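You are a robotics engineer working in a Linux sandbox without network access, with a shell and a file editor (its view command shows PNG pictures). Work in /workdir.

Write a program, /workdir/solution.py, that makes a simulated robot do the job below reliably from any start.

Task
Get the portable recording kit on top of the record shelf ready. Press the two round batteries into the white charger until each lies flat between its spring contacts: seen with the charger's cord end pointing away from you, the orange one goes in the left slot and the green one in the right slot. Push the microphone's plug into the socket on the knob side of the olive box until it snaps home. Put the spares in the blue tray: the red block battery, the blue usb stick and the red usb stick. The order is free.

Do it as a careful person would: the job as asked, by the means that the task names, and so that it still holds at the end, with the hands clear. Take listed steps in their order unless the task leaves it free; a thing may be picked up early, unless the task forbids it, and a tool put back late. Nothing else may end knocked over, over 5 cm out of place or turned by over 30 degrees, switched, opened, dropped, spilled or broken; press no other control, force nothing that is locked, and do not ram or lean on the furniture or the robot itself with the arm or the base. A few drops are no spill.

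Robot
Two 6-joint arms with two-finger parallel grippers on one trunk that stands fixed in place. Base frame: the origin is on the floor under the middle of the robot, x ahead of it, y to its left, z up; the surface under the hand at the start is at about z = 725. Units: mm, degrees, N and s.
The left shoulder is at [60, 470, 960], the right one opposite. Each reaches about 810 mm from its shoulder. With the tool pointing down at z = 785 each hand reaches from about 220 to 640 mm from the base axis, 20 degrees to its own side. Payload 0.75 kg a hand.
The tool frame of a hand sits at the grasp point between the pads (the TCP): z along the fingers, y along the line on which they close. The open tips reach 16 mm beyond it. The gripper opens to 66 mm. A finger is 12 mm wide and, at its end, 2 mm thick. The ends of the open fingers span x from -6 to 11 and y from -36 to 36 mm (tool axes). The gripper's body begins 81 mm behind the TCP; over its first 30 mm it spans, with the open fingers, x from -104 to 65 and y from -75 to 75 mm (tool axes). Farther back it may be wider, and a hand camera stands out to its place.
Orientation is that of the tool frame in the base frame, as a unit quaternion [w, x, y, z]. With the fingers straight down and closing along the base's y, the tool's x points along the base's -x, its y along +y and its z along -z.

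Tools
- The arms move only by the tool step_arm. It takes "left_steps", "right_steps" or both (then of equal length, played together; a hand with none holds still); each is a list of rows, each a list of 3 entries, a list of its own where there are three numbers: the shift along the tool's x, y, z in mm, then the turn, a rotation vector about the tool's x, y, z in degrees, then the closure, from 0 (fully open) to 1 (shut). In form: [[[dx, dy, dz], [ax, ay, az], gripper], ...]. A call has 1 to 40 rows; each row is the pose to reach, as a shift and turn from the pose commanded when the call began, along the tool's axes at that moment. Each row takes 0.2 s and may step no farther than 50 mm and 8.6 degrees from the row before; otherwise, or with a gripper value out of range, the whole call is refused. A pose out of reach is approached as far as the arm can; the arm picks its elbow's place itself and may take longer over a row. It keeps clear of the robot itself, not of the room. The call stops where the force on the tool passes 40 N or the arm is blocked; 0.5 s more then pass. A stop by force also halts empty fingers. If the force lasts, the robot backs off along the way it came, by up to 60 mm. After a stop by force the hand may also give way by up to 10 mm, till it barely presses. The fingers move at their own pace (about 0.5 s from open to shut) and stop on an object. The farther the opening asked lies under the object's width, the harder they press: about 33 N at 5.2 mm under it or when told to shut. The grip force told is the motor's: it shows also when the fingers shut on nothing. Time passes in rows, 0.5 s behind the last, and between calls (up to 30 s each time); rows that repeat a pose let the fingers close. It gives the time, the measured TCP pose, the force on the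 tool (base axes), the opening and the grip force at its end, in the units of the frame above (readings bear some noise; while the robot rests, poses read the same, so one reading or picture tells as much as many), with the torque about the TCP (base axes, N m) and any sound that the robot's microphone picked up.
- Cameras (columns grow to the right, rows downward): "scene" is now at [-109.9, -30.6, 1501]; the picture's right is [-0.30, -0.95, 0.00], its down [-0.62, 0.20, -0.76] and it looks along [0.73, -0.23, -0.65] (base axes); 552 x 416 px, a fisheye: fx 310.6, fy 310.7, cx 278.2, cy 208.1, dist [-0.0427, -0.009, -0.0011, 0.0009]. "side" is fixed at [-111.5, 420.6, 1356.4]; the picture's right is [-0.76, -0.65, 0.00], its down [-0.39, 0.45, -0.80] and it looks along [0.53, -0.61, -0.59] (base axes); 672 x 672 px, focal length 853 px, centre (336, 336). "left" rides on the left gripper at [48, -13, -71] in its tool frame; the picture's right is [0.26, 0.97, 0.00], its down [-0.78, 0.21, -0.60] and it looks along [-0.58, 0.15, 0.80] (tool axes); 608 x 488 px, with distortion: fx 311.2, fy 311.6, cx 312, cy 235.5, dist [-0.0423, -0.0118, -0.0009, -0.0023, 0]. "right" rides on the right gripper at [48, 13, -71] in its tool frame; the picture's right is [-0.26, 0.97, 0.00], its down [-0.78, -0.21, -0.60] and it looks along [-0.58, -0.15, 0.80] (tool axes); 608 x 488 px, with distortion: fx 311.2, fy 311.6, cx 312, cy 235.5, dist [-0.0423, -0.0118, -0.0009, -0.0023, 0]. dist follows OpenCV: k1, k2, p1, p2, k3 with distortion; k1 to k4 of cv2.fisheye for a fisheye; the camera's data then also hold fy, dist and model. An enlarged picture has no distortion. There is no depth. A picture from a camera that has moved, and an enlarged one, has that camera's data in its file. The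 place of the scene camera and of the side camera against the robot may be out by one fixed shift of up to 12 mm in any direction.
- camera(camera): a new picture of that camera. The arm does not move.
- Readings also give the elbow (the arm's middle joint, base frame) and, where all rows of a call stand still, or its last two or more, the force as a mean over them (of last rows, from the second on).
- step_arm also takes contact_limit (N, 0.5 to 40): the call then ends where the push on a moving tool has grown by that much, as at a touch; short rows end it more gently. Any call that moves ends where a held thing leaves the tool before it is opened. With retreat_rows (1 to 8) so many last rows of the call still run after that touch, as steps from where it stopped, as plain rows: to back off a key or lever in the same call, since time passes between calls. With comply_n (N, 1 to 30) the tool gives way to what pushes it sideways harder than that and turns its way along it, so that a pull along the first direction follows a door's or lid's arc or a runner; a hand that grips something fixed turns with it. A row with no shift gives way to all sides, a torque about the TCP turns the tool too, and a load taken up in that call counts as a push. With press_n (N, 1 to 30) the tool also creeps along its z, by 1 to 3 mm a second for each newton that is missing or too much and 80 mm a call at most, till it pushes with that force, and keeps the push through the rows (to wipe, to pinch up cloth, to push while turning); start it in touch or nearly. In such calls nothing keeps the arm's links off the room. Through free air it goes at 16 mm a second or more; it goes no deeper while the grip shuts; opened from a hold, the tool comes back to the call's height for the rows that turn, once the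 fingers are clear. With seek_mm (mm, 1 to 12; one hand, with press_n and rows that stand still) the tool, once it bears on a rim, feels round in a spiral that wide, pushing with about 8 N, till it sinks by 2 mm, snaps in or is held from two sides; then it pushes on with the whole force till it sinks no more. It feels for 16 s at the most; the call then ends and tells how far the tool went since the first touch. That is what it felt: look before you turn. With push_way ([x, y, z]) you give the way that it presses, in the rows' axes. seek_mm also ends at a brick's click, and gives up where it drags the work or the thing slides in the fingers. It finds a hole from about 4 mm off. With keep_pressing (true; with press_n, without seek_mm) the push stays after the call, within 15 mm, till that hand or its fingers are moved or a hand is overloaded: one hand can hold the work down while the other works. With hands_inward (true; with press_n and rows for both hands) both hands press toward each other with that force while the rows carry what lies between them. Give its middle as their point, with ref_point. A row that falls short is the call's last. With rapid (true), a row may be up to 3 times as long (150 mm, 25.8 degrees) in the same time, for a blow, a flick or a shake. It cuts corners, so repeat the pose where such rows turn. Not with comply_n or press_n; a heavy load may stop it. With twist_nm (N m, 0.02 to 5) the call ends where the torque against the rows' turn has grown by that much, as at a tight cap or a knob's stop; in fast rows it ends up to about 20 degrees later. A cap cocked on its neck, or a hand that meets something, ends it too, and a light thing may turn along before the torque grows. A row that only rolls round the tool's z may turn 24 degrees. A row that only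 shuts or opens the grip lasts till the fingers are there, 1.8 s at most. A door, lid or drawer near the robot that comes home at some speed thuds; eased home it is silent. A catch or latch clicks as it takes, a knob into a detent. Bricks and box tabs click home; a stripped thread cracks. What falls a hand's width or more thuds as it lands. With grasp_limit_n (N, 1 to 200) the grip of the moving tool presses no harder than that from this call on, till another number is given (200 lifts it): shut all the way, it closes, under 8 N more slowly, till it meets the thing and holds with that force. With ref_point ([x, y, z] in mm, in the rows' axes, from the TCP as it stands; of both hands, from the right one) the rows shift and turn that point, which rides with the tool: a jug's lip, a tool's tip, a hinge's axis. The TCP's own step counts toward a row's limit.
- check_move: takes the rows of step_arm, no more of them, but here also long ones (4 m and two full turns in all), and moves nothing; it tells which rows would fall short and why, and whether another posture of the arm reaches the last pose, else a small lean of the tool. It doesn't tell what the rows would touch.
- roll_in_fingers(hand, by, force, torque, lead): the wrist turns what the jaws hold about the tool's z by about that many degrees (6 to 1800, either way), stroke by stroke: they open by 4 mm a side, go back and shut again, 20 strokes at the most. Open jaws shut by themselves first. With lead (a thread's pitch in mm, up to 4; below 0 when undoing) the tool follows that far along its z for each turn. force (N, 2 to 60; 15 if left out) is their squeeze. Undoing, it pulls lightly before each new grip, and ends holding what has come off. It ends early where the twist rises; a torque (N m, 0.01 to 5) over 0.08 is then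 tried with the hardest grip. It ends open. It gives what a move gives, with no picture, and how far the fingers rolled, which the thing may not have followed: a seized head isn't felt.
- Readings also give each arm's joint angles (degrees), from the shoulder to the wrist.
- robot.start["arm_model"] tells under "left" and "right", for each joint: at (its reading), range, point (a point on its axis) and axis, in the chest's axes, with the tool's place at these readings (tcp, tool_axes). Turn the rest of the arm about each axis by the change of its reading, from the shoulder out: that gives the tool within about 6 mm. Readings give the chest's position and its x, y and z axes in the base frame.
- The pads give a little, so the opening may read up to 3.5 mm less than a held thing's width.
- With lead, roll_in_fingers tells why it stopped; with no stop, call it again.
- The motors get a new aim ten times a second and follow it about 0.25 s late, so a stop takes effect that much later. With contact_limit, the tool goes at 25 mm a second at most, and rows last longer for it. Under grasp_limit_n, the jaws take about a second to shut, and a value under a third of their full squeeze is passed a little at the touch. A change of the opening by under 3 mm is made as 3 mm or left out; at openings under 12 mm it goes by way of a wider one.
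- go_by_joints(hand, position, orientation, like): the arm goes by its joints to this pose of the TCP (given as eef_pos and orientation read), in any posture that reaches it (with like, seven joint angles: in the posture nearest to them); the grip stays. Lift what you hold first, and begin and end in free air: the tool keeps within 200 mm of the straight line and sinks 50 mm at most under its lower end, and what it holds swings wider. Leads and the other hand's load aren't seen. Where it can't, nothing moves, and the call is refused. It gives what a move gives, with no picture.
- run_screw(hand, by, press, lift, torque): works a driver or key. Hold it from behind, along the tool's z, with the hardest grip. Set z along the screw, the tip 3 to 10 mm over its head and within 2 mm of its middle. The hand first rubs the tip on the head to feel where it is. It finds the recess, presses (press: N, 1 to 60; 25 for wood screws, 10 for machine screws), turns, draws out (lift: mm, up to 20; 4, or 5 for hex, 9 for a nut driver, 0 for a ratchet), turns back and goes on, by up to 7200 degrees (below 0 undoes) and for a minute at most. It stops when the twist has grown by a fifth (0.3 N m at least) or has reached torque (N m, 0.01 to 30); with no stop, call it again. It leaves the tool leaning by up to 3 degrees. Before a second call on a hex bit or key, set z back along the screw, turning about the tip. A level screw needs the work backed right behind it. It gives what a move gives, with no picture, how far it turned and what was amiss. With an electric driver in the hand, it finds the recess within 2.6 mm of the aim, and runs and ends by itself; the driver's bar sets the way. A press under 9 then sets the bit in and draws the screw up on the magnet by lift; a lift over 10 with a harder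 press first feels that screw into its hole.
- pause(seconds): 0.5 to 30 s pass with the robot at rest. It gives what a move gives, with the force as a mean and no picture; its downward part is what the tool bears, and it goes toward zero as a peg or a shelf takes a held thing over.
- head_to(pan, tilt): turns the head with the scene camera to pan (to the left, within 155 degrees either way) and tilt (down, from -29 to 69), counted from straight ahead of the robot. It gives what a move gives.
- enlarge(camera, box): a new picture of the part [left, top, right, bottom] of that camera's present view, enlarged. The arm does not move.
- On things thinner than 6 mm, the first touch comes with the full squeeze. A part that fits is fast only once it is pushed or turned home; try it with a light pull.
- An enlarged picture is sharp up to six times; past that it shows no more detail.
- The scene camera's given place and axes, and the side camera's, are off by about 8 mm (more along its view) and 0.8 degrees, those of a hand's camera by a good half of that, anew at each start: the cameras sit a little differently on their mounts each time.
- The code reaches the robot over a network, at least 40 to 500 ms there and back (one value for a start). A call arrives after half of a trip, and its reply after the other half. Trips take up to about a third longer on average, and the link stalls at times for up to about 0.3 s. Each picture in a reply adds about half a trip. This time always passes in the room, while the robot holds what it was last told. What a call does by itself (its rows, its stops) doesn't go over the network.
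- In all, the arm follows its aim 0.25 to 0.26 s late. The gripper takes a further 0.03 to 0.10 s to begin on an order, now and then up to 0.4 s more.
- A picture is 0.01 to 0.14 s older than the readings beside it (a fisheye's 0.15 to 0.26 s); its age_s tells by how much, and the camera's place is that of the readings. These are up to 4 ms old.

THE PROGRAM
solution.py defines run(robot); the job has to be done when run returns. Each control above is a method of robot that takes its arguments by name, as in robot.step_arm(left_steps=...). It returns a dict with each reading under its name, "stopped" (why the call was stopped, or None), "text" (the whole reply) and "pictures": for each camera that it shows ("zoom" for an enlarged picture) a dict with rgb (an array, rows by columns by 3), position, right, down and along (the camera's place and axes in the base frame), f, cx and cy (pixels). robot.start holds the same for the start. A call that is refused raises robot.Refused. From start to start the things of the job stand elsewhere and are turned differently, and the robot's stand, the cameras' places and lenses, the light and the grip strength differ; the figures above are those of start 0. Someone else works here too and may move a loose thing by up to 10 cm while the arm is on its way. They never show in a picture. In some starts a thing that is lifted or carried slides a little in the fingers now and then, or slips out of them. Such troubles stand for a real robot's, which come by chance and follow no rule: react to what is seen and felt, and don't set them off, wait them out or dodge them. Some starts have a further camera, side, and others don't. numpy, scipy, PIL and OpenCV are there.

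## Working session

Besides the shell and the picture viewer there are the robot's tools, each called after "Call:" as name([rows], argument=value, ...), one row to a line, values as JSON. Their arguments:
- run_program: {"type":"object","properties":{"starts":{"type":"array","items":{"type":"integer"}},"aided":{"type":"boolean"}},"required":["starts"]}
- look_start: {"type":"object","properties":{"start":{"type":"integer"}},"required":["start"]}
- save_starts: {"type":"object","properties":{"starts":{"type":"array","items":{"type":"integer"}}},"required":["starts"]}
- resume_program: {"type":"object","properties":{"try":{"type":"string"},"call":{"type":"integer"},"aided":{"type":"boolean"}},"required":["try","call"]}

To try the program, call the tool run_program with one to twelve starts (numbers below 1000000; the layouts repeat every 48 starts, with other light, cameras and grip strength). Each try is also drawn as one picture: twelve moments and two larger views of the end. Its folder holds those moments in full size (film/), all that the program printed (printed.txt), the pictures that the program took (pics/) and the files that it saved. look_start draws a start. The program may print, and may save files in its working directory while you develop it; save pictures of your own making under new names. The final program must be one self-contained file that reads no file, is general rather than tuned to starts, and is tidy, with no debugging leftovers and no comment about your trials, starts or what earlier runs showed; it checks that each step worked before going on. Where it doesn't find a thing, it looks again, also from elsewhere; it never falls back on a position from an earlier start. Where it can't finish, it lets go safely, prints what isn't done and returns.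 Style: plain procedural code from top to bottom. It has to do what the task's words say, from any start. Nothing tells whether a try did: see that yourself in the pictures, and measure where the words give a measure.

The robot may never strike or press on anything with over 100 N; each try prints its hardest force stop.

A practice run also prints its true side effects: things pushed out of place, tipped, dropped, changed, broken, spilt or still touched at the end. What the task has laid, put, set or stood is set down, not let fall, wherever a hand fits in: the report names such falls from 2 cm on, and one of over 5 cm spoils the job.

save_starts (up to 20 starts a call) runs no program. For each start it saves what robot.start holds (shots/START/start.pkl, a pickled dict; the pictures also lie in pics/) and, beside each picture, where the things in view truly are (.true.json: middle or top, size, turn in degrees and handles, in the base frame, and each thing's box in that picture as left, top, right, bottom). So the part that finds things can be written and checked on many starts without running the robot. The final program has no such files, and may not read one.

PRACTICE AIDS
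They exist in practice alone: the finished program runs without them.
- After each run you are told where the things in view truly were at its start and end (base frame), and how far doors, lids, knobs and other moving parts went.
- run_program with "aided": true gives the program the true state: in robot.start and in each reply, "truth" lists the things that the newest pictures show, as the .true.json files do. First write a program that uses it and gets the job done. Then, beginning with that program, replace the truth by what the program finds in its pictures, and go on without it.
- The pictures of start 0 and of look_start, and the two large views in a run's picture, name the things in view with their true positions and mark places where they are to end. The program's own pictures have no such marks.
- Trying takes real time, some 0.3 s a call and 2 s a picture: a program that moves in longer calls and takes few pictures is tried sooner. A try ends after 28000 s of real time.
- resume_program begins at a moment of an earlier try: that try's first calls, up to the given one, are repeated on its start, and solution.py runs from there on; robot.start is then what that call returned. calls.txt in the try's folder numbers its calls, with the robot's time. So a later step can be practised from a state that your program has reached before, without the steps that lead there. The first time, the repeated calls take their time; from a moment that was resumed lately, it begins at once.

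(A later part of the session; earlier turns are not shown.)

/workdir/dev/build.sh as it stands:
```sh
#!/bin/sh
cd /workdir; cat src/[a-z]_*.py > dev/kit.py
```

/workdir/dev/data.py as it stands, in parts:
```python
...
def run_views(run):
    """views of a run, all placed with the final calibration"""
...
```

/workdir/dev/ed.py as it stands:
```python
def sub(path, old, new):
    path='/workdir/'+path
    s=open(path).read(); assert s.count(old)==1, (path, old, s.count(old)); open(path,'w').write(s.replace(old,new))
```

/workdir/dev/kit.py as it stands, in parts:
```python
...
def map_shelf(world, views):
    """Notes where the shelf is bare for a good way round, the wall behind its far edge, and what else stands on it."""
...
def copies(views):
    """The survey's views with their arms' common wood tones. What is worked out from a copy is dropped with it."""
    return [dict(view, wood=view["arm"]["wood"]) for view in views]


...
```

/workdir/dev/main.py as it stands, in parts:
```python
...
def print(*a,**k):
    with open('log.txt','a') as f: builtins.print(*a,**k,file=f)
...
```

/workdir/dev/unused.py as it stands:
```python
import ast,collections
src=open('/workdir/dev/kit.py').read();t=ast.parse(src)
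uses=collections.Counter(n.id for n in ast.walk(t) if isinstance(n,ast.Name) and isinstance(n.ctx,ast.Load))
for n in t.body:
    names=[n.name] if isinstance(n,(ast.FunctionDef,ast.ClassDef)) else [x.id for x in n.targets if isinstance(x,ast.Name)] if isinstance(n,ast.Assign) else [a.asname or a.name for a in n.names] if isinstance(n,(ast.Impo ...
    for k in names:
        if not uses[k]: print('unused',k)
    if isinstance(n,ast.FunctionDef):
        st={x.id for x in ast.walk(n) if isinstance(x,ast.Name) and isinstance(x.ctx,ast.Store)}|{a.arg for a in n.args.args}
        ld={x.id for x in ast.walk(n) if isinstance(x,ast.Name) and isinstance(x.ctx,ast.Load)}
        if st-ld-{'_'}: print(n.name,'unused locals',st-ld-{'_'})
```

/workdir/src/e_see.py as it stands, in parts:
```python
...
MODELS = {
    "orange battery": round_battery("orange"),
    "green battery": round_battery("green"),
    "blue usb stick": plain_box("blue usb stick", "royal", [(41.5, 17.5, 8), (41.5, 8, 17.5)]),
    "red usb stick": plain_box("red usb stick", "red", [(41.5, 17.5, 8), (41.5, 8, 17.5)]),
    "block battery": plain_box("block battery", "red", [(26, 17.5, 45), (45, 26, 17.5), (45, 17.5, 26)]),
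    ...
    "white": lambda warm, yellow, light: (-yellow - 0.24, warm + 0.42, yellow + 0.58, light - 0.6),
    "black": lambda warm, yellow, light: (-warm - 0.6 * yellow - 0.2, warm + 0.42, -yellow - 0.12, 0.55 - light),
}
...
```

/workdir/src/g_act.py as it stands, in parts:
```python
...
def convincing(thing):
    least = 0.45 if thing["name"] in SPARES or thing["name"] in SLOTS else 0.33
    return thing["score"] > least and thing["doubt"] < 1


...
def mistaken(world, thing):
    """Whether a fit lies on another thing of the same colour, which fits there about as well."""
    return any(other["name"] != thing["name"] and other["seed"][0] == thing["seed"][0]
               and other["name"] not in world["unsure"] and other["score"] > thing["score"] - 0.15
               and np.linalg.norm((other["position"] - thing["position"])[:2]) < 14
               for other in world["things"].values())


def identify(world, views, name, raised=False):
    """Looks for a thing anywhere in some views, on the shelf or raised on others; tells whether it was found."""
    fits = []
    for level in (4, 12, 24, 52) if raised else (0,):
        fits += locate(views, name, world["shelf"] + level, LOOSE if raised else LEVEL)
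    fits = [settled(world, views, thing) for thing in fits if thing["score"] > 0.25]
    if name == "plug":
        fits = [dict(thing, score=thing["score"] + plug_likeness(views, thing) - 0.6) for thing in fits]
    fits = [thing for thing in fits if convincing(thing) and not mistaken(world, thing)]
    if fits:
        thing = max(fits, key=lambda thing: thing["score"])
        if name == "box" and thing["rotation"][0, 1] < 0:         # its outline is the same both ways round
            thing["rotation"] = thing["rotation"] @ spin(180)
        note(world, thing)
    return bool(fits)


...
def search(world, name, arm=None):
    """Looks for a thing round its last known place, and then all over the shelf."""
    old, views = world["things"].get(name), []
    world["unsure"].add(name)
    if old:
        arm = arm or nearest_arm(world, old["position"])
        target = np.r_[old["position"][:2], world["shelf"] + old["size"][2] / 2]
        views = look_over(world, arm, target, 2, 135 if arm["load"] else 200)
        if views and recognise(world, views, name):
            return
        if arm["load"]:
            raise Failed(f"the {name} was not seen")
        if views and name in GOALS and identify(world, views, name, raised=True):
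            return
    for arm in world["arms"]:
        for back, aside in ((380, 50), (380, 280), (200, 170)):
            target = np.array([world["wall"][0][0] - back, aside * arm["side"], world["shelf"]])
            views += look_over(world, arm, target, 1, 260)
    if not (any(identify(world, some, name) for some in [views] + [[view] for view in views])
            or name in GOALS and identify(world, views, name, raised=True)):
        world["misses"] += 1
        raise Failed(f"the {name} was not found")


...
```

View /tmp/m.png

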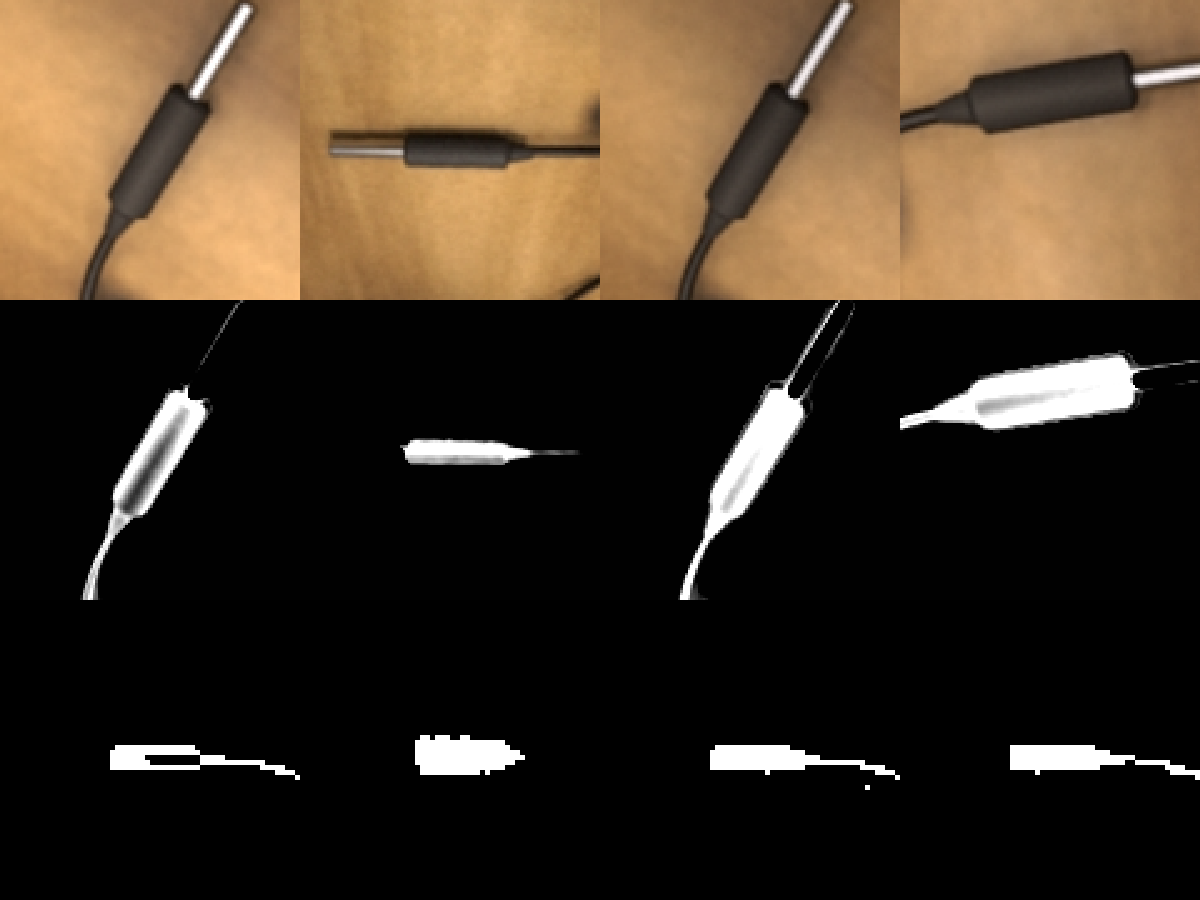

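```bash
cd /workdir/dev && python3 - <<'EOF'
from ed import sub
sub('src/g_act.py','''def identify(world, views, name, raised=False):''','''def identify(world, views, name, raised=False, least=0.0):''')
sub('src/g_act.py','''    fits = [thing for thing in fits if convincing(thing) and not mistaken(world, thing)]
''','''    fits = [thing for thing in fits if convincing(thing) and thing["score"] > least and not mistaken(world, thing)]
''')
sub('src/g_act.py','''    if not (any(identify(world, some, name) for some in [views] + [[view] for view in views])
''','''    if not (identify(world, views, name) or any(identify(world, [view], name, least=0.6) for view in views)
''')
sub('src/e_see.py','''-yellow - 0.12, 0.55 - light),''','''-yellow - 0.12, 0.62 - light),''')
EOF
cd /workdir && sh dev/build.sh; awk 'length>120' src/*.py; cd dev; cat > t54.py <<'EOF'
from t41 import *
import os,sys
from multiprocessing import Pool
np.set_printoptions(precision=1,suppress=True)
cv2.setNumThreads(1)
def one(run):
    try: w,V=run_views(run)
    except Exception: return None
    vs=[v for v in V if v['n']<50][:22];old=w.get('clutter',[])
    w2=dict(w,things={},unsure=set(MODELS));map_shelf(w2,copies(vs))
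    for name in MODELS: identify(w2,copies(vs),name)
    vol=lambda C:sum(c[2][0]*c[2][1]*4 for c in C)/100
    s='%s clutter %.0f %.0f'%(run,vol(old),vol(w2['clutter']))
    odd=[c[0][:2] for c in w2['clutter'] if abs(c[0][1]-w['things']['charger']['position'][1])<290]
    for name in MODELS:
        a,b=w['things'].get(name),w2['things'].get(name)
        if not a or not b: s+=' | %s %s %s'%(name,bool(a),bool(b))
        elif np.linalg.norm(a['position']-b['position'])>1.5: s+=' | %s %s %.2f %.2f'%(name,b['position']-a['position'],a['score'],b['score'])
    return s+(' ODD %s'%odd if odd else '')
if __name__=='__main__':
    runs=[os.path.basename(d) for d in sorted(glob.glob('/workdir/runs/0[456]*_start*')) if os.path.exists(d+'/views.pkl') and int(os.path.basename(d)[:3])>=int(sys.argv[1])]
    with Pool(2) as p:
        for s in p.imap(one,runs): print(s,flush=True)
EOF
time timeout 570 python3 t54.py 48
```

```text
048_start51 clutter 307 307
048_start52 clutter 369 369
048_start53 clutter 323 323
048_start54 clutter 219 221
048_start55 clutter 307 307
048_start56 clutter 332 332
048_start57 clutter 331 331
048_start58 clutter 320 320
049_start51 clutter 308 308
049_start54 clutter 172 173
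049_start56 clutter 328 329
049_start58 clutter 320 320
049_start59 clutter 375 376
049_start60 clutter 215 351
049_start61 clutter 393 393
049_start62 clutter 306 306
None
None
None
None
None
055_start56 clutter 338 338
055_start59 clutter 379 380
055_start62 clutter 304 304
055_start70 clutter 305 305
055_start75 clutter 342 357
055_start81 clutter 315 315
055_start83 clutter 186 186
057_start39 clutter 412 433 | box False False ODD [array([ 492., -226.]), array([ 513., -235.]), array([ 573., -316.]), array([ 593., -304.]), array([ 622., -305.])]
059_start135 clutter 330 330
059_start183 clutter 329 329
059_start20 clutter 351 351
059_start27 clutter 378 378
059_start39 clutter 387 412 | box False False ODD [array([ 492., -280.]), array([ 513., -235.]), array([ 571., -317.]), array([ 593., -303.]), array([ 622., -307.])]
059_start68 clutter 346 346
059_start87 clutter 337 337
059_start96 clutter 383 383
060_start100 clutter 373 373
060_start101 clutter 339 339
060_start102 clutter 162 163
060_start103 clutter 306 306
060_start104 clutter 323 323
060_start97 clutter 328 328
060_start98 clutter 361 361
060_start99 clutter 336 336
real	2m39.767s
user	4m55.069s
sys	0m9.691s
```

Call:
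run_program(starts=[98,105,106,107,108,109,110,111], aided=true)

```text
start 98: the program ran to its end; ended at 564 s after 276 calls; force stops 1, the hardest at 40 N; side effects: none; picture: runs/061_start98/film.png
truly, at the start (base frame, mm): rechargeable battery middle [314.0, -147.0, 732.0], turned 136.0 degrees; first charger slot top [449.0, -57.0, 743.0], turned 90.0 degrees; rechargeable battery middle [395.0, 58.0, 732.0], turned 19.0 degrees; second charger slot top [411.0, -57.0, 743.0], turned 90.0 degrees; usb stick middle [351.0, 140.0, 729.0], turned 90.0 degrees; blue battery tray middle [524.0, 202.0, 732.0], turned 23.0 degrees; usb stick middle [571.0, 70.0, 729.0], turned 90.0 degrees; block battery middle [296.0, 74.0, 749.0], turned 158.0 degrees; microphone plug middle [358.0, -200.0, 731.0], turned 90.0 degrees; interface input socket middle [457.0, -164.0, 748.0], turned -90.0 degrees; interface gain knob middle [449.0, -200.0, 748.0], turned to 135.0 degrees (shut 0.0, open 270.0); battery charger middle [430.0, -50.0, 739.0], turned 180.0 degrees; interface volume knob middle [449.0, -280.0, 753.0], turned to 135.0 degrees (shut 0.0, open 270.0); headphones middle [450.0, 410.0, 762.0], turned 90.0 degrees; olive audio interface middle [520.0, -230.0, 751.0], turned -90.0 degrees; microphone cord middle [419.0, -322.0, 742.0]
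truly, at the end (base frame, mm): rechargeable battery middle [449.0, -59.0, 750.0], turned -89.0 degrees; first charger slot top [449.0, -60.0, 743.0], turned 90.0 degrees; rechargeable battery middle [412.0, -60.0, 750.0], turned -89.0 degrees; second charger slot top [411.0, -60.0, 743.0], turned 90.0 degrees; usb stick middle [494.0, 186.0, 733.0], turned 23.0 degrees; blue battery tray middle [528.0, 200.0, 732.0], turned 23.0 degrees; usb stick middle [561.0, 215.0, 733.0], turned 24.0 degrees; block battery middle [520.0, 217.0, 753.0], turned 23.0 degrees; microphone plug middle [439.0, -161.0, 748.0], turned -88.0 degrees; interface input socket middle [459.0, -160.0, 748.0], turned -88.0 degrees; microphone cord middle [402.0, -327.0, 740.0]; headphones middle [450.0, 410.0, 762.0], turned 90.0 degrees; interface volume knob middle [455.0, -276.0, 752.0], turned to 135.0 degrees (shut 0.0, open 270.0); interface gain knob middle [452.0, -196.0, 748.0], turned to 135.0 degrees (shut 0.0, open 270.0); microphone middle [521.0, -465.0, 744.0], turned 87.0 degrees; olive audio interface middle [524.0, -223.0, 751.0], turned -88.0 degrees
truly, parts that move: interface gain knob turns from 0 (shut) to 270 (open) degrees: 135 at the start, 135 to 135 on the way, 135 at the end; interface volume knob turns from 0 (shut) to 270 (open) degrees: 135 at the start, 135 to 135 on the way, 135 at the end
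276 The recording kit is ready.

start 105: the program ran to its end; ended at 565 s after 271 calls; force stops 1, the hardest at 40 N; side effects: none; picture: runs/061_start105/film.png
truly, at the start (base frame, mm): rechargeable battery middle [283.0, -62.0, 732.0], turned 3.0 degrees; first charger slot top [449.0, -107.0, 743.0], turned 90.0 degrees; rechargeable battery middle [269.0, -140.0, 732.0], turned -87.0 degrees; second charger slot top [411.0, -107.0, 743.0], turned 90.0 degrees; usb stick middle [351.0, 90.0, 729.0], turned 90.0 degrees; blue battery tray middle [491.0, 99.0, 732.0], turned -174.0 degrees; usb stick middle [571.0, 20.0, 729.0], turned 90.0 degrees; block battery middle [303.0, 8.0, 749.0], turned 173.0 degrees; microphone plug middle [358.0, -250.0, 731.0], turned 90.0 degrees; interface input socket middle [457.0, -214.0, 748.0], turned -90.0 degrees; interface gain knob middle [449.0, -250.0, 748.0], turned to 135.0 degrees (shut 0.0, open 270.0); interface volume knob middle [449.0, -330.0, 753.0], turned to 135.0 degrees (shut 0.0, open 270.0); olive audio interface middle [520.0, -280.0, 751.0], turned -90.0 degrees; microphone cord middle [419.0, -372.0, 742.0]; battery charger middle [430.0, -100.0, 739.0], turned 180.0 degrees; charger mains cord middle [542.0, -165.0, 729.0]
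truly, at the end (base frame, mm): rechargeable battery middle [449.0, -109.0, 750.0], turned -89.0 degrees; first charger slot top [449.0, -110.0, 743.0], turned 90.0 degrees; rechargeable battery middle [411.0, -110.0, 750.0], turned 90.0 degrees; second charger slot top [411.0, -110.0, 743.0], turned 90.0 degrees; usb stick middle [528.0, 103.0, 733.0], turned 6.0 degrees; blue battery tray middle [492.0, 99.0, 732.0], turned -174.0 degrees; usb stick middle [462.0, 98.0, 733.0], turned 7.0 degrees; block battery middle [497.0, 103.0, 753.0], turned -98.0 degrees; microphone plug middle [439.0, -211.0, 748.0], turned -87.0 degrees; interface input socket middle [459.0, -210.0, 748.0], turned -87.0 degrees; microphone cord middle [403.0, -377.0, 740.0]; headphones middle [450.0, 360.0, 762.0], turned 90.0 degrees; interface volume knob middle [457.0, -326.0, 752.0], turned to 135.0 degrees (shut 0.0, open 270.0); interface gain knob middle [452.0, -247.0, 748.0], turned to 135.0 degrees (shut 0.0, open 270.0); olive audio interface middle [525.0, -272.0, 751.0], turned -87.0 degrees; microphone middle [521.0, -515.0, 744.0], turned 87.0 degrees
truly, parts that move: interface gain knob turns from 0 (shut) to 270 (open) degrees: 135 at the start, 135 to 135 on the way, 135 at the end; interface volume knob turns from 0 (shut) to 270 (open) degrees: 135 at the start, 135 to 135 on the way, 135 at the end
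271 The recording kit is ready.

start 106: the program ran to its end; ended at 615 s after 270 calls; force stops 1, the hardest at 40 N; side effects: none; picture: runs/061_start106/film.png
truly, at the start (base frame, mm): rechargeable battery middle [395.0, -60.0, 732.0], turned 19.0 degrees; first charger slot top [499.0, -57.0, 743.0], turned 90.0 degrees; rechargeable battery middle [353.0, -114.0, 732.0], turned -23.0 degrees; second charger slot top [461.0, -57.0, 743.0], turned 90.0 degrees; usb stick middle [401.0, 140.0, 729.0], turned 90.0 degrees; blue battery tray middle [541.0, 188.0, 732.0], turned -4.0 degrees; usb stick middle [621.0, 70.0, 729.0], turned 90.0 degrees; block battery middle [401.0, 65.0, 749.0], turned 177.0 degrees; microphone plug middle [408.0, -200.0, 731.0], turned 90.0 degrees; interface input socket middle [507.0, -164.0, 748.0], turned -90.0 degrees; interface gain knob middle [499.0, -200.0, 748.0], turned to 135.0 degrees (shut 0.0, open 270.0); battery charger middle [480.0, -50.0, 739.0], turned 180.0 degrees; interface volume knob middle [499.0, -280.0, 753.0], turned to 135.0 degrees (shut 0.0, open 270.0); microphone cord middle [469.0, -322.0, 742.0]; olive audio interface middle [570.0, -230.0, 751.0], turned -90.0 degrees; charger mains cord middle [592.0, -115.0, 729.0]
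truly, at the end (base frame, mm): rechargeable battery middle [496.0, -61.0, 750.0], turned 90.0 degrees; first charger slot top [497.0, -60.0, 743.0], turned 90.0 degrees; rechargeable battery middle [461.0, -59.0, 750.0], turned -90.0 degrees; second charger slot top [460.0, -59.0, 743.0], turned 90.0 degrees; usb stick middle [506.0, 189.0, 733.0], turned 176.0 degrees; blue battery tray middle [542.0, 186.0, 732.0], turned -4.0 degrees; usb stick middle [562.0, 197.0, 733.0], turned 86.0 degrees; block battery middle [559.0, 167.0, 753.0], turned -5.0 degrees; microphone plug middle [488.0, -163.0, 748.0], turned -87.0 degrees; interface input socket middle [508.0, -162.0, 748.0], turned -87.0 degrees; microphone cord middle [451.0, -329.0, 740.0]; headphones middle [500.0, 410.0, 762.0], turned 90.0 degrees; interface volume knob middle [507.0, -278.0, 752.0], turned to 135.0 degrees (shut 0.0, open 270.0); interface gain knob middle [502.0, -199.0, 748.0], turned to 135.0 degrees (shut 0.0, open 270.0); microphone middle [571.0, -465.0, 744.0], turned 87.0 degrees; olive audio interface middle [575.0, -224.0, 751.0], turned -87.0 degrees
truly, parts that move: interface gain knob turns from 0 (shut) to 270 (open) degrees: 135 at the start, 135 to 135 on the way, 135 at the end; interface volume knob turns from 0 (shut) to 270 (open) degrees: 135 at the start, 135 to 135 on the way, 135 at the end
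270 The recording kit is ready.

start 107: the program ran to its end; ended at 525 s after 263 calls; force stops 1, the hardest at 40 N; side effects: none; picture: runs/061_start107/film.png
truly, at the start (base frame, mm): rechargeable battery middle [301.0, -107.0, 732.0], turned 67.0 degrees; first charger slot top [449.0, -57.0, 743.0], turned 90.0 degrees; rechargeable battery middle [279.0, -12.0, 732.0], turned -150.0 degrees; second charger slot top [411.0, -57.0, 743.0], turned 90.0 degrees; usb stick middle [351.0, 140.0, 729.0], turned 90.0 degrees; blue battery tray middle [469.0, 183.0, 732.0], turned -76.0 degrees; usb stick middle [571.0, 70.0, 729.0], turned 90.0 degrees; block battery middle [351.0, 84.0, 749.0], turned 26.0 degrees; microphone plug middle [358.0, -200.0, 731.0], turned 90.0 degrees; interface input socket middle [457.0, -164.0, 748.0], turned -90.0 degrees; interface gain knob middle [449.0, -200.0, 748.0], turned to 135.0 degrees (shut 0.0, open 270.0); interface volume knob middle [449.0, -280.0, 753.0], turned to 135.0 degrees (shut 0.0, open 270.0); olive audio interface middle [520.0, -230.0, 751.0], turned -90.0 degrees; battery charger middle [430.0, -50.0, 739.0], turned 180.0 degrees; microphone cord middle [419.0, -322.0, 742.0]; charger mains cord middle [542.0, -115.0, 729.0]
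truly, at the end (base frame, mm): rechargeable battery middle [447.0, -60.0, 750.0], turned -90.0 degrees; first charger slot top [448.0, -60.0, 743.0], turned 91.0 degrees; rechargeable battery middle [412.0, -60.0, 750.0], turned 90.0 degrees; second charger slot top [410.0, -61.0, 743.0], turned 91.0 degrees; usb stick middle [462.0, 215.0, 733.0], turned 104.0 degrees; blue battery tray middle [473.0, 182.0, 732.0], turned -76.0 degrees; usb stick middle [482.0, 145.0, 733.0], turned 104.0 degrees; block battery middle [491.0, 186.0, 753.0], turned 104.0 degrees; microphone plug middle [438.0, -163.0, 748.0], turned -87.0 degrees; interface input socket middle [458.0, -162.0, 748.0], turned -87.0 degrees; microphone cord middle [402.0, -329.0, 740.0]; headphones middle [450.0, 410.0, 762.0], turned 90.0 degrees; interface volume knob middle [457.0, -278.0, 752.0], turned to 135.0 degrees (shut 0.0, open 270.0); interface gain knob middle [452.0, -198.0, 748.0], turned to 135.0 degrees (shut 0.0, open 270.0); microphone middle [521.0, -465.0, 744.0], turned 87.0 degrees; olive audio interface middle [525.0, -224.0, 751.0], turned -87.0 degrees
truly, parts that move: interface gain knob turns from 0 (shut) to 270 (open) degrees: 135 at the start, 135 to 135 on the way, 135 at the end; interface volume knob turns from 0 (shut) to 270 (open) degrees: 135 at the start, 135 to 135 on the way, 135 at the end
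263 The recording kit is ready.

start 108: the program ran to its end; ended at 572 s after 257 calls; force stops 1, the hardest at 40 N; side effects: none; picture: runs/061_start108/film.png
truly, at the start (base frame, mm): rechargeable battery middle [303.0, -144.0, 732.0], turned 47.0 degrees; first charger slot top [449.0, -107.0, 743.0], turned 90.0 degrees; rechargeable battery middle [268.0, 79.0, 732.0], turned 88.0 degrees; second charger slot top [411.0, -107.0, 743.0], turned 90.0 degrees; usb stick middle [351.0, 90.0, 729.0], turned 90.0 degrees; blue battery tray middle [468.0, 89.0, 732.0], turned -81.0 degrees; usb stick middle [571.0, 20.0, 729.0], turned 90.0 degrees; block battery middle [342.0, -83.0, 749.0], turned 149.0 degrees; microphone plug middle [358.0, -250.0, 731.0], turned 90.0 degrees; interface input socket middle [457.0, -214.0, 748.0], turned -90.0 degrees; interface volume knob middle [449.0, -330.0, 753.0], turned to 135.0 degrees (shut 0.0, open 270.0); interface gain knob middle [449.0, -250.0, 748.0], turned to 135.0 degrees (shut 0.0, open 270.0); battery charger middle [430.0, -100.0, 739.0], turned 180.0 degrees; microphone cord middle [419.0, -372.0, 742.0]; olive audio interface middle [520.0, -280.0, 751.0], turned -90.0 degrees; charger mains cord middle [542.0, -165.0, 729.0]
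truly, at the end (base frame, mm): rechargeable battery middle [450.0, -112.0, 750.0], turned -89.0 degrees; first charger slot top [451.0, -111.0, 743.0], turned 89.0 degrees; rechargeable battery middle [414.0, -111.0, 750.0], turned -91.0 degrees; second charger slot top [413.0, -111.0, 743.0], turned 89.0 degrees; usb stick middle [460.0, 126.0, 733.0], turned 99.0 degrees; blue battery tray middle [466.0, 90.0, 732.0], turned -81.0 degrees; usb stick middle [473.0, 62.0, 733.0], turned 101.0 degrees; block battery middle [476.0, 97.0, 753.0], turned -156.0 degrees; microphone plug middle [436.0, -213.0, 748.0], turned -86.0 degrees; interface input socket middle [456.0, -211.0, 748.0], turned -86.0 degrees; microphone cord middle [401.0, -378.0, 740.0]; interface volume knob middle [455.0, -328.0, 752.0], turned to 135.0 degrees (shut 0.0, open 270.0); headphones middle [450.0, 360.0, 762.0], turned 90.0 degrees; interface gain knob middle [450.0, -248.0, 748.0], turned to 135.0 degrees (shut 0.0, open 270.0); olive audio interface middle [523.0, -273.0, 751.0], turned -86.0 degrees; microphone middle [521.0, -515.0, 744.0], turned 87.0 degrees
truly, parts that move: interface volume knob turns from 0 (shut) to 270 (open) degrees: 135 at the start, 135 to 135 on the way, 135 at the end; interface gain knob turns from 0 (shut) to 270 (open) degrees: 135 at the start, 135 to 135 on the way, 135 at the end
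117 the arm was stopped in row 3 (right hand): the held thing left the tool; the commanded pose is now the measured one
257 The recording kit is ready.

start 109: the program ran to its end; ended at 612 s after 272 calls; force stops 1, the hardest at 40 N; side effects: none; picture: runs/061_start109/film.png
truly, at the start (base frame, mm): rechargeable battery middle [324.0, -112.0, 732.0], turned -96.0 degrees; first charger slot top [449.0, -57.0, 743.0], turned 90.0 degrees; rechargeable battery middle [285.0, -66.0, 732.0], turned -110.0 degrees; second charger slot top [411.0, -57.0, 743.0], turned 90.0 degrees; usb stick middle [351.0, 140.0, 729.0], turned 90.0 degrees; blue battery tray middle [527.0, 143.0, 732.0], turned -176.0 degrees; usb stick middle [571.0, 70.0, 729.0], turned 90.0 degrees; block battery middle [278.0, 102.0, 749.0], turned -79.0 degrees; microphone plug middle [358.0, -200.0, 731.0], turned 90.0 degrees; interface input socket middle [457.0, -164.0, 748.0], turned -90.0 degrees; interface gain knob middle [449.0, -200.0, 748.0], turned to 135.0 degrees (shut 0.0, open 270.0); interface volume knob middle [449.0, -280.0, 753.0], turned to 135.0 degrees (shut 0.0, open 270.0); battery charger middle [430.0, -50.0, 739.0], turned -180.0 degrees; olive audio interface middle [520.0, -230.0, 751.0], turned -90.0 degrees; microphone cord middle [419.0, -322.0, 742.0]; charger mains cord middle [542.0, -115.0, 729.0]
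truly, at the end (base frame, mm): rechargeable battery middle [447.0, -61.0, 750.0], turned 91.0 degrees; first charger slot top [448.0, -61.0, 743.0], turned 91.0 degrees; rechargeable battery middle [412.0, -60.0, 750.0], turned 91.0 degrees; second charger slot top [411.0, -61.0, 743.0], turned 91.0 degrees; usb stick middle [550.0, 146.0, 733.0], turned -176.0 degrees; blue battery tray middle [527.0, 143.0, 732.0], turned -176.0 degrees; usb stick middle [491.0, 141.0, 733.0], turned 5.0 degrees; block battery middle [520.0, 154.0, 753.0], turned -84.0 degrees; microphone plug middle [438.0, -161.0, 748.0], turned -87.0 degrees; interface input socket middle [458.0, -160.0, 748.0], turned -87.0 degrees; microphone cord middle [405.0, -327.0, 740.0]; headphones middle [450.0, 410.0, 762.0], turned 90.0 degrees; interface volume knob middle [456.0, -276.0, 752.0], turned to 135.0 degrees (shut 0.0, open 270.0); interface gain knob middle [452.0, -196.0, 748.0], turned to 135.0 degrees (shut 0.0, open 270.0); microphone middle [521.0, -465.0, 744.0], turned 87.0 degrees; olive audio interface middle [524.0, -222.0, 751.0], turned -87.0 degrees
truly, parts that move: interface gain knob turns from 0 (shut) to 270 (open) degrees: 135 at the start, 135 to 135 on the way, 135 at the end; interface volume knob turns from 0 (shut) to 270 (open) degrees: 135 at the start, 135 to 135 on the way, 135 at the end
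272 The recording kit is ready.

start 110: the program ran to its end; ended at 637 s after 285 calls; force stops 1, the hardest at 40 N; side effects: none; picture: runs/061_start110/film.png
truly, at the start (base frame, mm): rechargeable battery middle [327.0, -138.0, 732.0], turned 160.0 degrees; first charger slot top [499.0, -57.0, 743.0], turned 90.0 degrees; rechargeable battery middle [391.0, 25.0, 732.0], turned 157.0 degrees; second charger slot top [461.0, -57.0, 743.0], turned 90.0 degrees; usb stick middle [401.0, 140.0, 729.0], turned 90.0 degrees; blue battery tray middle [569.0, 169.0, 732.0], turned -153.0 degrees; usb stick middle [621.0, 70.0, 729.0], turned 90.0 degrees; block battery middle [348.0, 172.0, 749.0], turned -67.0 degrees; microphone plug middle [408.0, -200.0, 731.0], turned 90.0 degrees; interface input socket middle [507.0, -164.0, 748.0], turned -90.0 degrees; battery charger middle [480.0, -50.0, 739.0], turned 180.0 degrees; interface gain knob middle [499.0, -200.0, 748.0], turned to 135.0 degrees (shut 0.0, open 270.0); interface volume knob middle [499.0, -280.0, 753.0], turned to 135.0 degrees (shut 0.0, open 270.0); headphones middle [500.0, 410.0, 762.0], turned 90.0 degrees; microphone cord middle [469.0, -322.0, 742.0]; olive audio interface middle [570.0, -230.0, 751.0], turned -90.0 degrees
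truly, at the end (base frame, mm): rechargeable battery middle [498.0, -63.0, 750.0], turned 91.0 degrees; first charger slot top [499.0, -62.0, 743.0], turned 90.0 degrees; rechargeable battery middle [462.0, -61.0, 750.0], turned 90.0 degrees; second charger slot top [461.0, -62.0, 743.0], turned 90.0 degrees; usb stick middle [604.0, 184.0, 733.0], turned -153.0 degrees; blue battery tray middle [572.0, 167.0, 732.0], turned -153.0 degrees; usb stick middle [543.0, 156.0, 733.0], turned 27.0 degrees; block battery middle [566.0, 180.0, 753.0], turned -78.0 degrees; microphone plug middle [488.0, -165.0, 748.0], turned -87.0 degrees; interface input socket middle [508.0, -164.0, 748.0], turned -87.0 degrees; microphone cord middle [452.0, -330.0, 740.0]; headphones middle [500.0, 410.0, 762.0], turned 90.0 degrees; interface volume knob middle [505.0, -280.0, 752.0], turned to 135.0 degrees (shut 0.0, open 270.0); interface gain knob middle [501.0, -200.0, 748.0], turned to 135.0 degrees (shut 0.0, open 270.0); microphone middle [571.0, -465.0, 744.0], turned 87.0 degrees; olive audio interface middle [574.0, -227.0, 751.0], turned -87.0 degrees
truly, parts that move: interface gain knob turns from 0 (shut) to 270 (open) degrees: 135 at the start, 135 to 135 on the way, 135 at the end; interface volume knob turns from 0 (shut) to 270 (open) degrees: 135 at the start, 135 to 135 on the way, 135 at the end
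285 The recording kit is ready.

start 111: the program ran to its end; ended at 591 s after 259 calls; force stops 1, the hardest at 40 N; side effects: none; picture: runs/061_start111/film.png
truly, at the start (base frame, mm): rechargeable battery middle [330.0, -55.0, 732.0], turned -47.0 degrees; first charger slot top [449.0, -7.0, 743.0], turned 90.0 degrees; rechargeable battery middle [276.0, 16.0, 732.0], turned -50.0 degrees; second charger slot top [411.0, -7.0, 743.0], turned 90.0 degrees; usb stick middle [351.0, 190.0, 729.0], turned 90.0 degrees; blue battery tray middle [430.0, 281.0, 732.0], turned 14.0 degrees; usb stick middle [571.0, 120.0, 729.0], turned 90.0 degrees; block battery middle [276.0, 159.0, 749.0], turned 43.0 degrees; microphone plug middle [358.0, -150.0, 731.0], turned 90.0 degrees; interface input socket middle [457.0, -114.0, 748.0], turned -90.0 degrees; interface gain knob middle [449.0, -150.0, 748.0], turned to 135.0 degrees (shut 0.0, open 270.0); battery charger middle [430.0, 0.0, 739.0], turned 180.0 degrees; interface volume knob middle [449.0, -230.0, 753.0], turned to 135.0 degrees (shut 0.0, open 270.0); olive audio interface middle [520.0, -180.0, 751.0], turned -90.0 degrees; microphone cord middle [419.0, -272.0, 742.0]; charger mains cord middle [542.0, -65.0, 729.0]
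truly, at the end (base frame, mm): rechargeable battery middle [451.0, -11.0, 750.0], turned -90.0 degrees; first charger slot top [450.0, -10.0, 743.0], turned 90.0 degrees; rechargeable battery middle [414.0, -10.0, 750.0], turned -89.0 degrees; second charger slot top [413.0, -10.0, 743.0], turned 90.0 degrees; usb stick middle [397.0, 270.0, 733.0], turned -166.0 degrees; blue battery tray middle [431.0, 281.0, 732.0], turned 14.0 degrees; usb stick middle [468.0, 289.0, 733.0], turned -165.0 degrees; block battery middle [437.0, 262.0, 753.0], turned -165.0 degrees; microphone plug middle [440.0, -113.0, 748.0], turned -87.0 degrees; interface input socket middle [460.0, -112.0, 748.0], turned -87.0 degrees; microphone cord middle [401.0, -280.0, 740.0]; headphones middle [450.0, 460.0, 762.0], turned 90.0 degrees; interface volume knob middle [457.0, -229.0, 752.0], turned to 135.0 degrees (shut 0.0, open 270.0); microphone middle [521.0, -415.0, 744.0], turned 87.0 degrees; interface gain knob middle [453.0, -149.0, 748.0], turned to 135.0 degrees (shut 0.0, open 270.0); olive audio interface middle [526.0, -175.0, 751.0], turned -87.0 degrees
truly, parts that move: interface gain knob turns from 0 (shut) to 270 (open) degrees: 135 at the start, 135 to 135 on the way, 135 at the end; interface volume knob turns from 0 (shut) to 270 (open) degrees: 135 at the start, 135 to 135 on the way, 135 at the end
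259 The recording kit is ready.
```

```bash
cd /workdir && ls && wc -l src/*.py dev/kit.py && cat dev/build.sh && python3 dev/unused.py; awk 'length>120' src/*.py | head
```

```text
__pycache__
dev
devlib.py
final_v1.py
pics
runs
shots
solution.py
src
src_bak_1010
src_bak_1240
src_bak_1540
src_bak_v1final
start0
view
    61 src/a_head.py
   258 src/b_arm.py
    58 src/c_cam.py
   193 src/d_cal.py
   272 src/e_see.py
   285 src/f_plan.py
   371 src/g_act.py
   154 src/h_plug.py
   164 src/i_run.py
  1816 dev/kit.py
  3632 total
#!/bin/sh
cd /workdir; cat src/[a-z]_*.py > dev/kit.py
unused run
```

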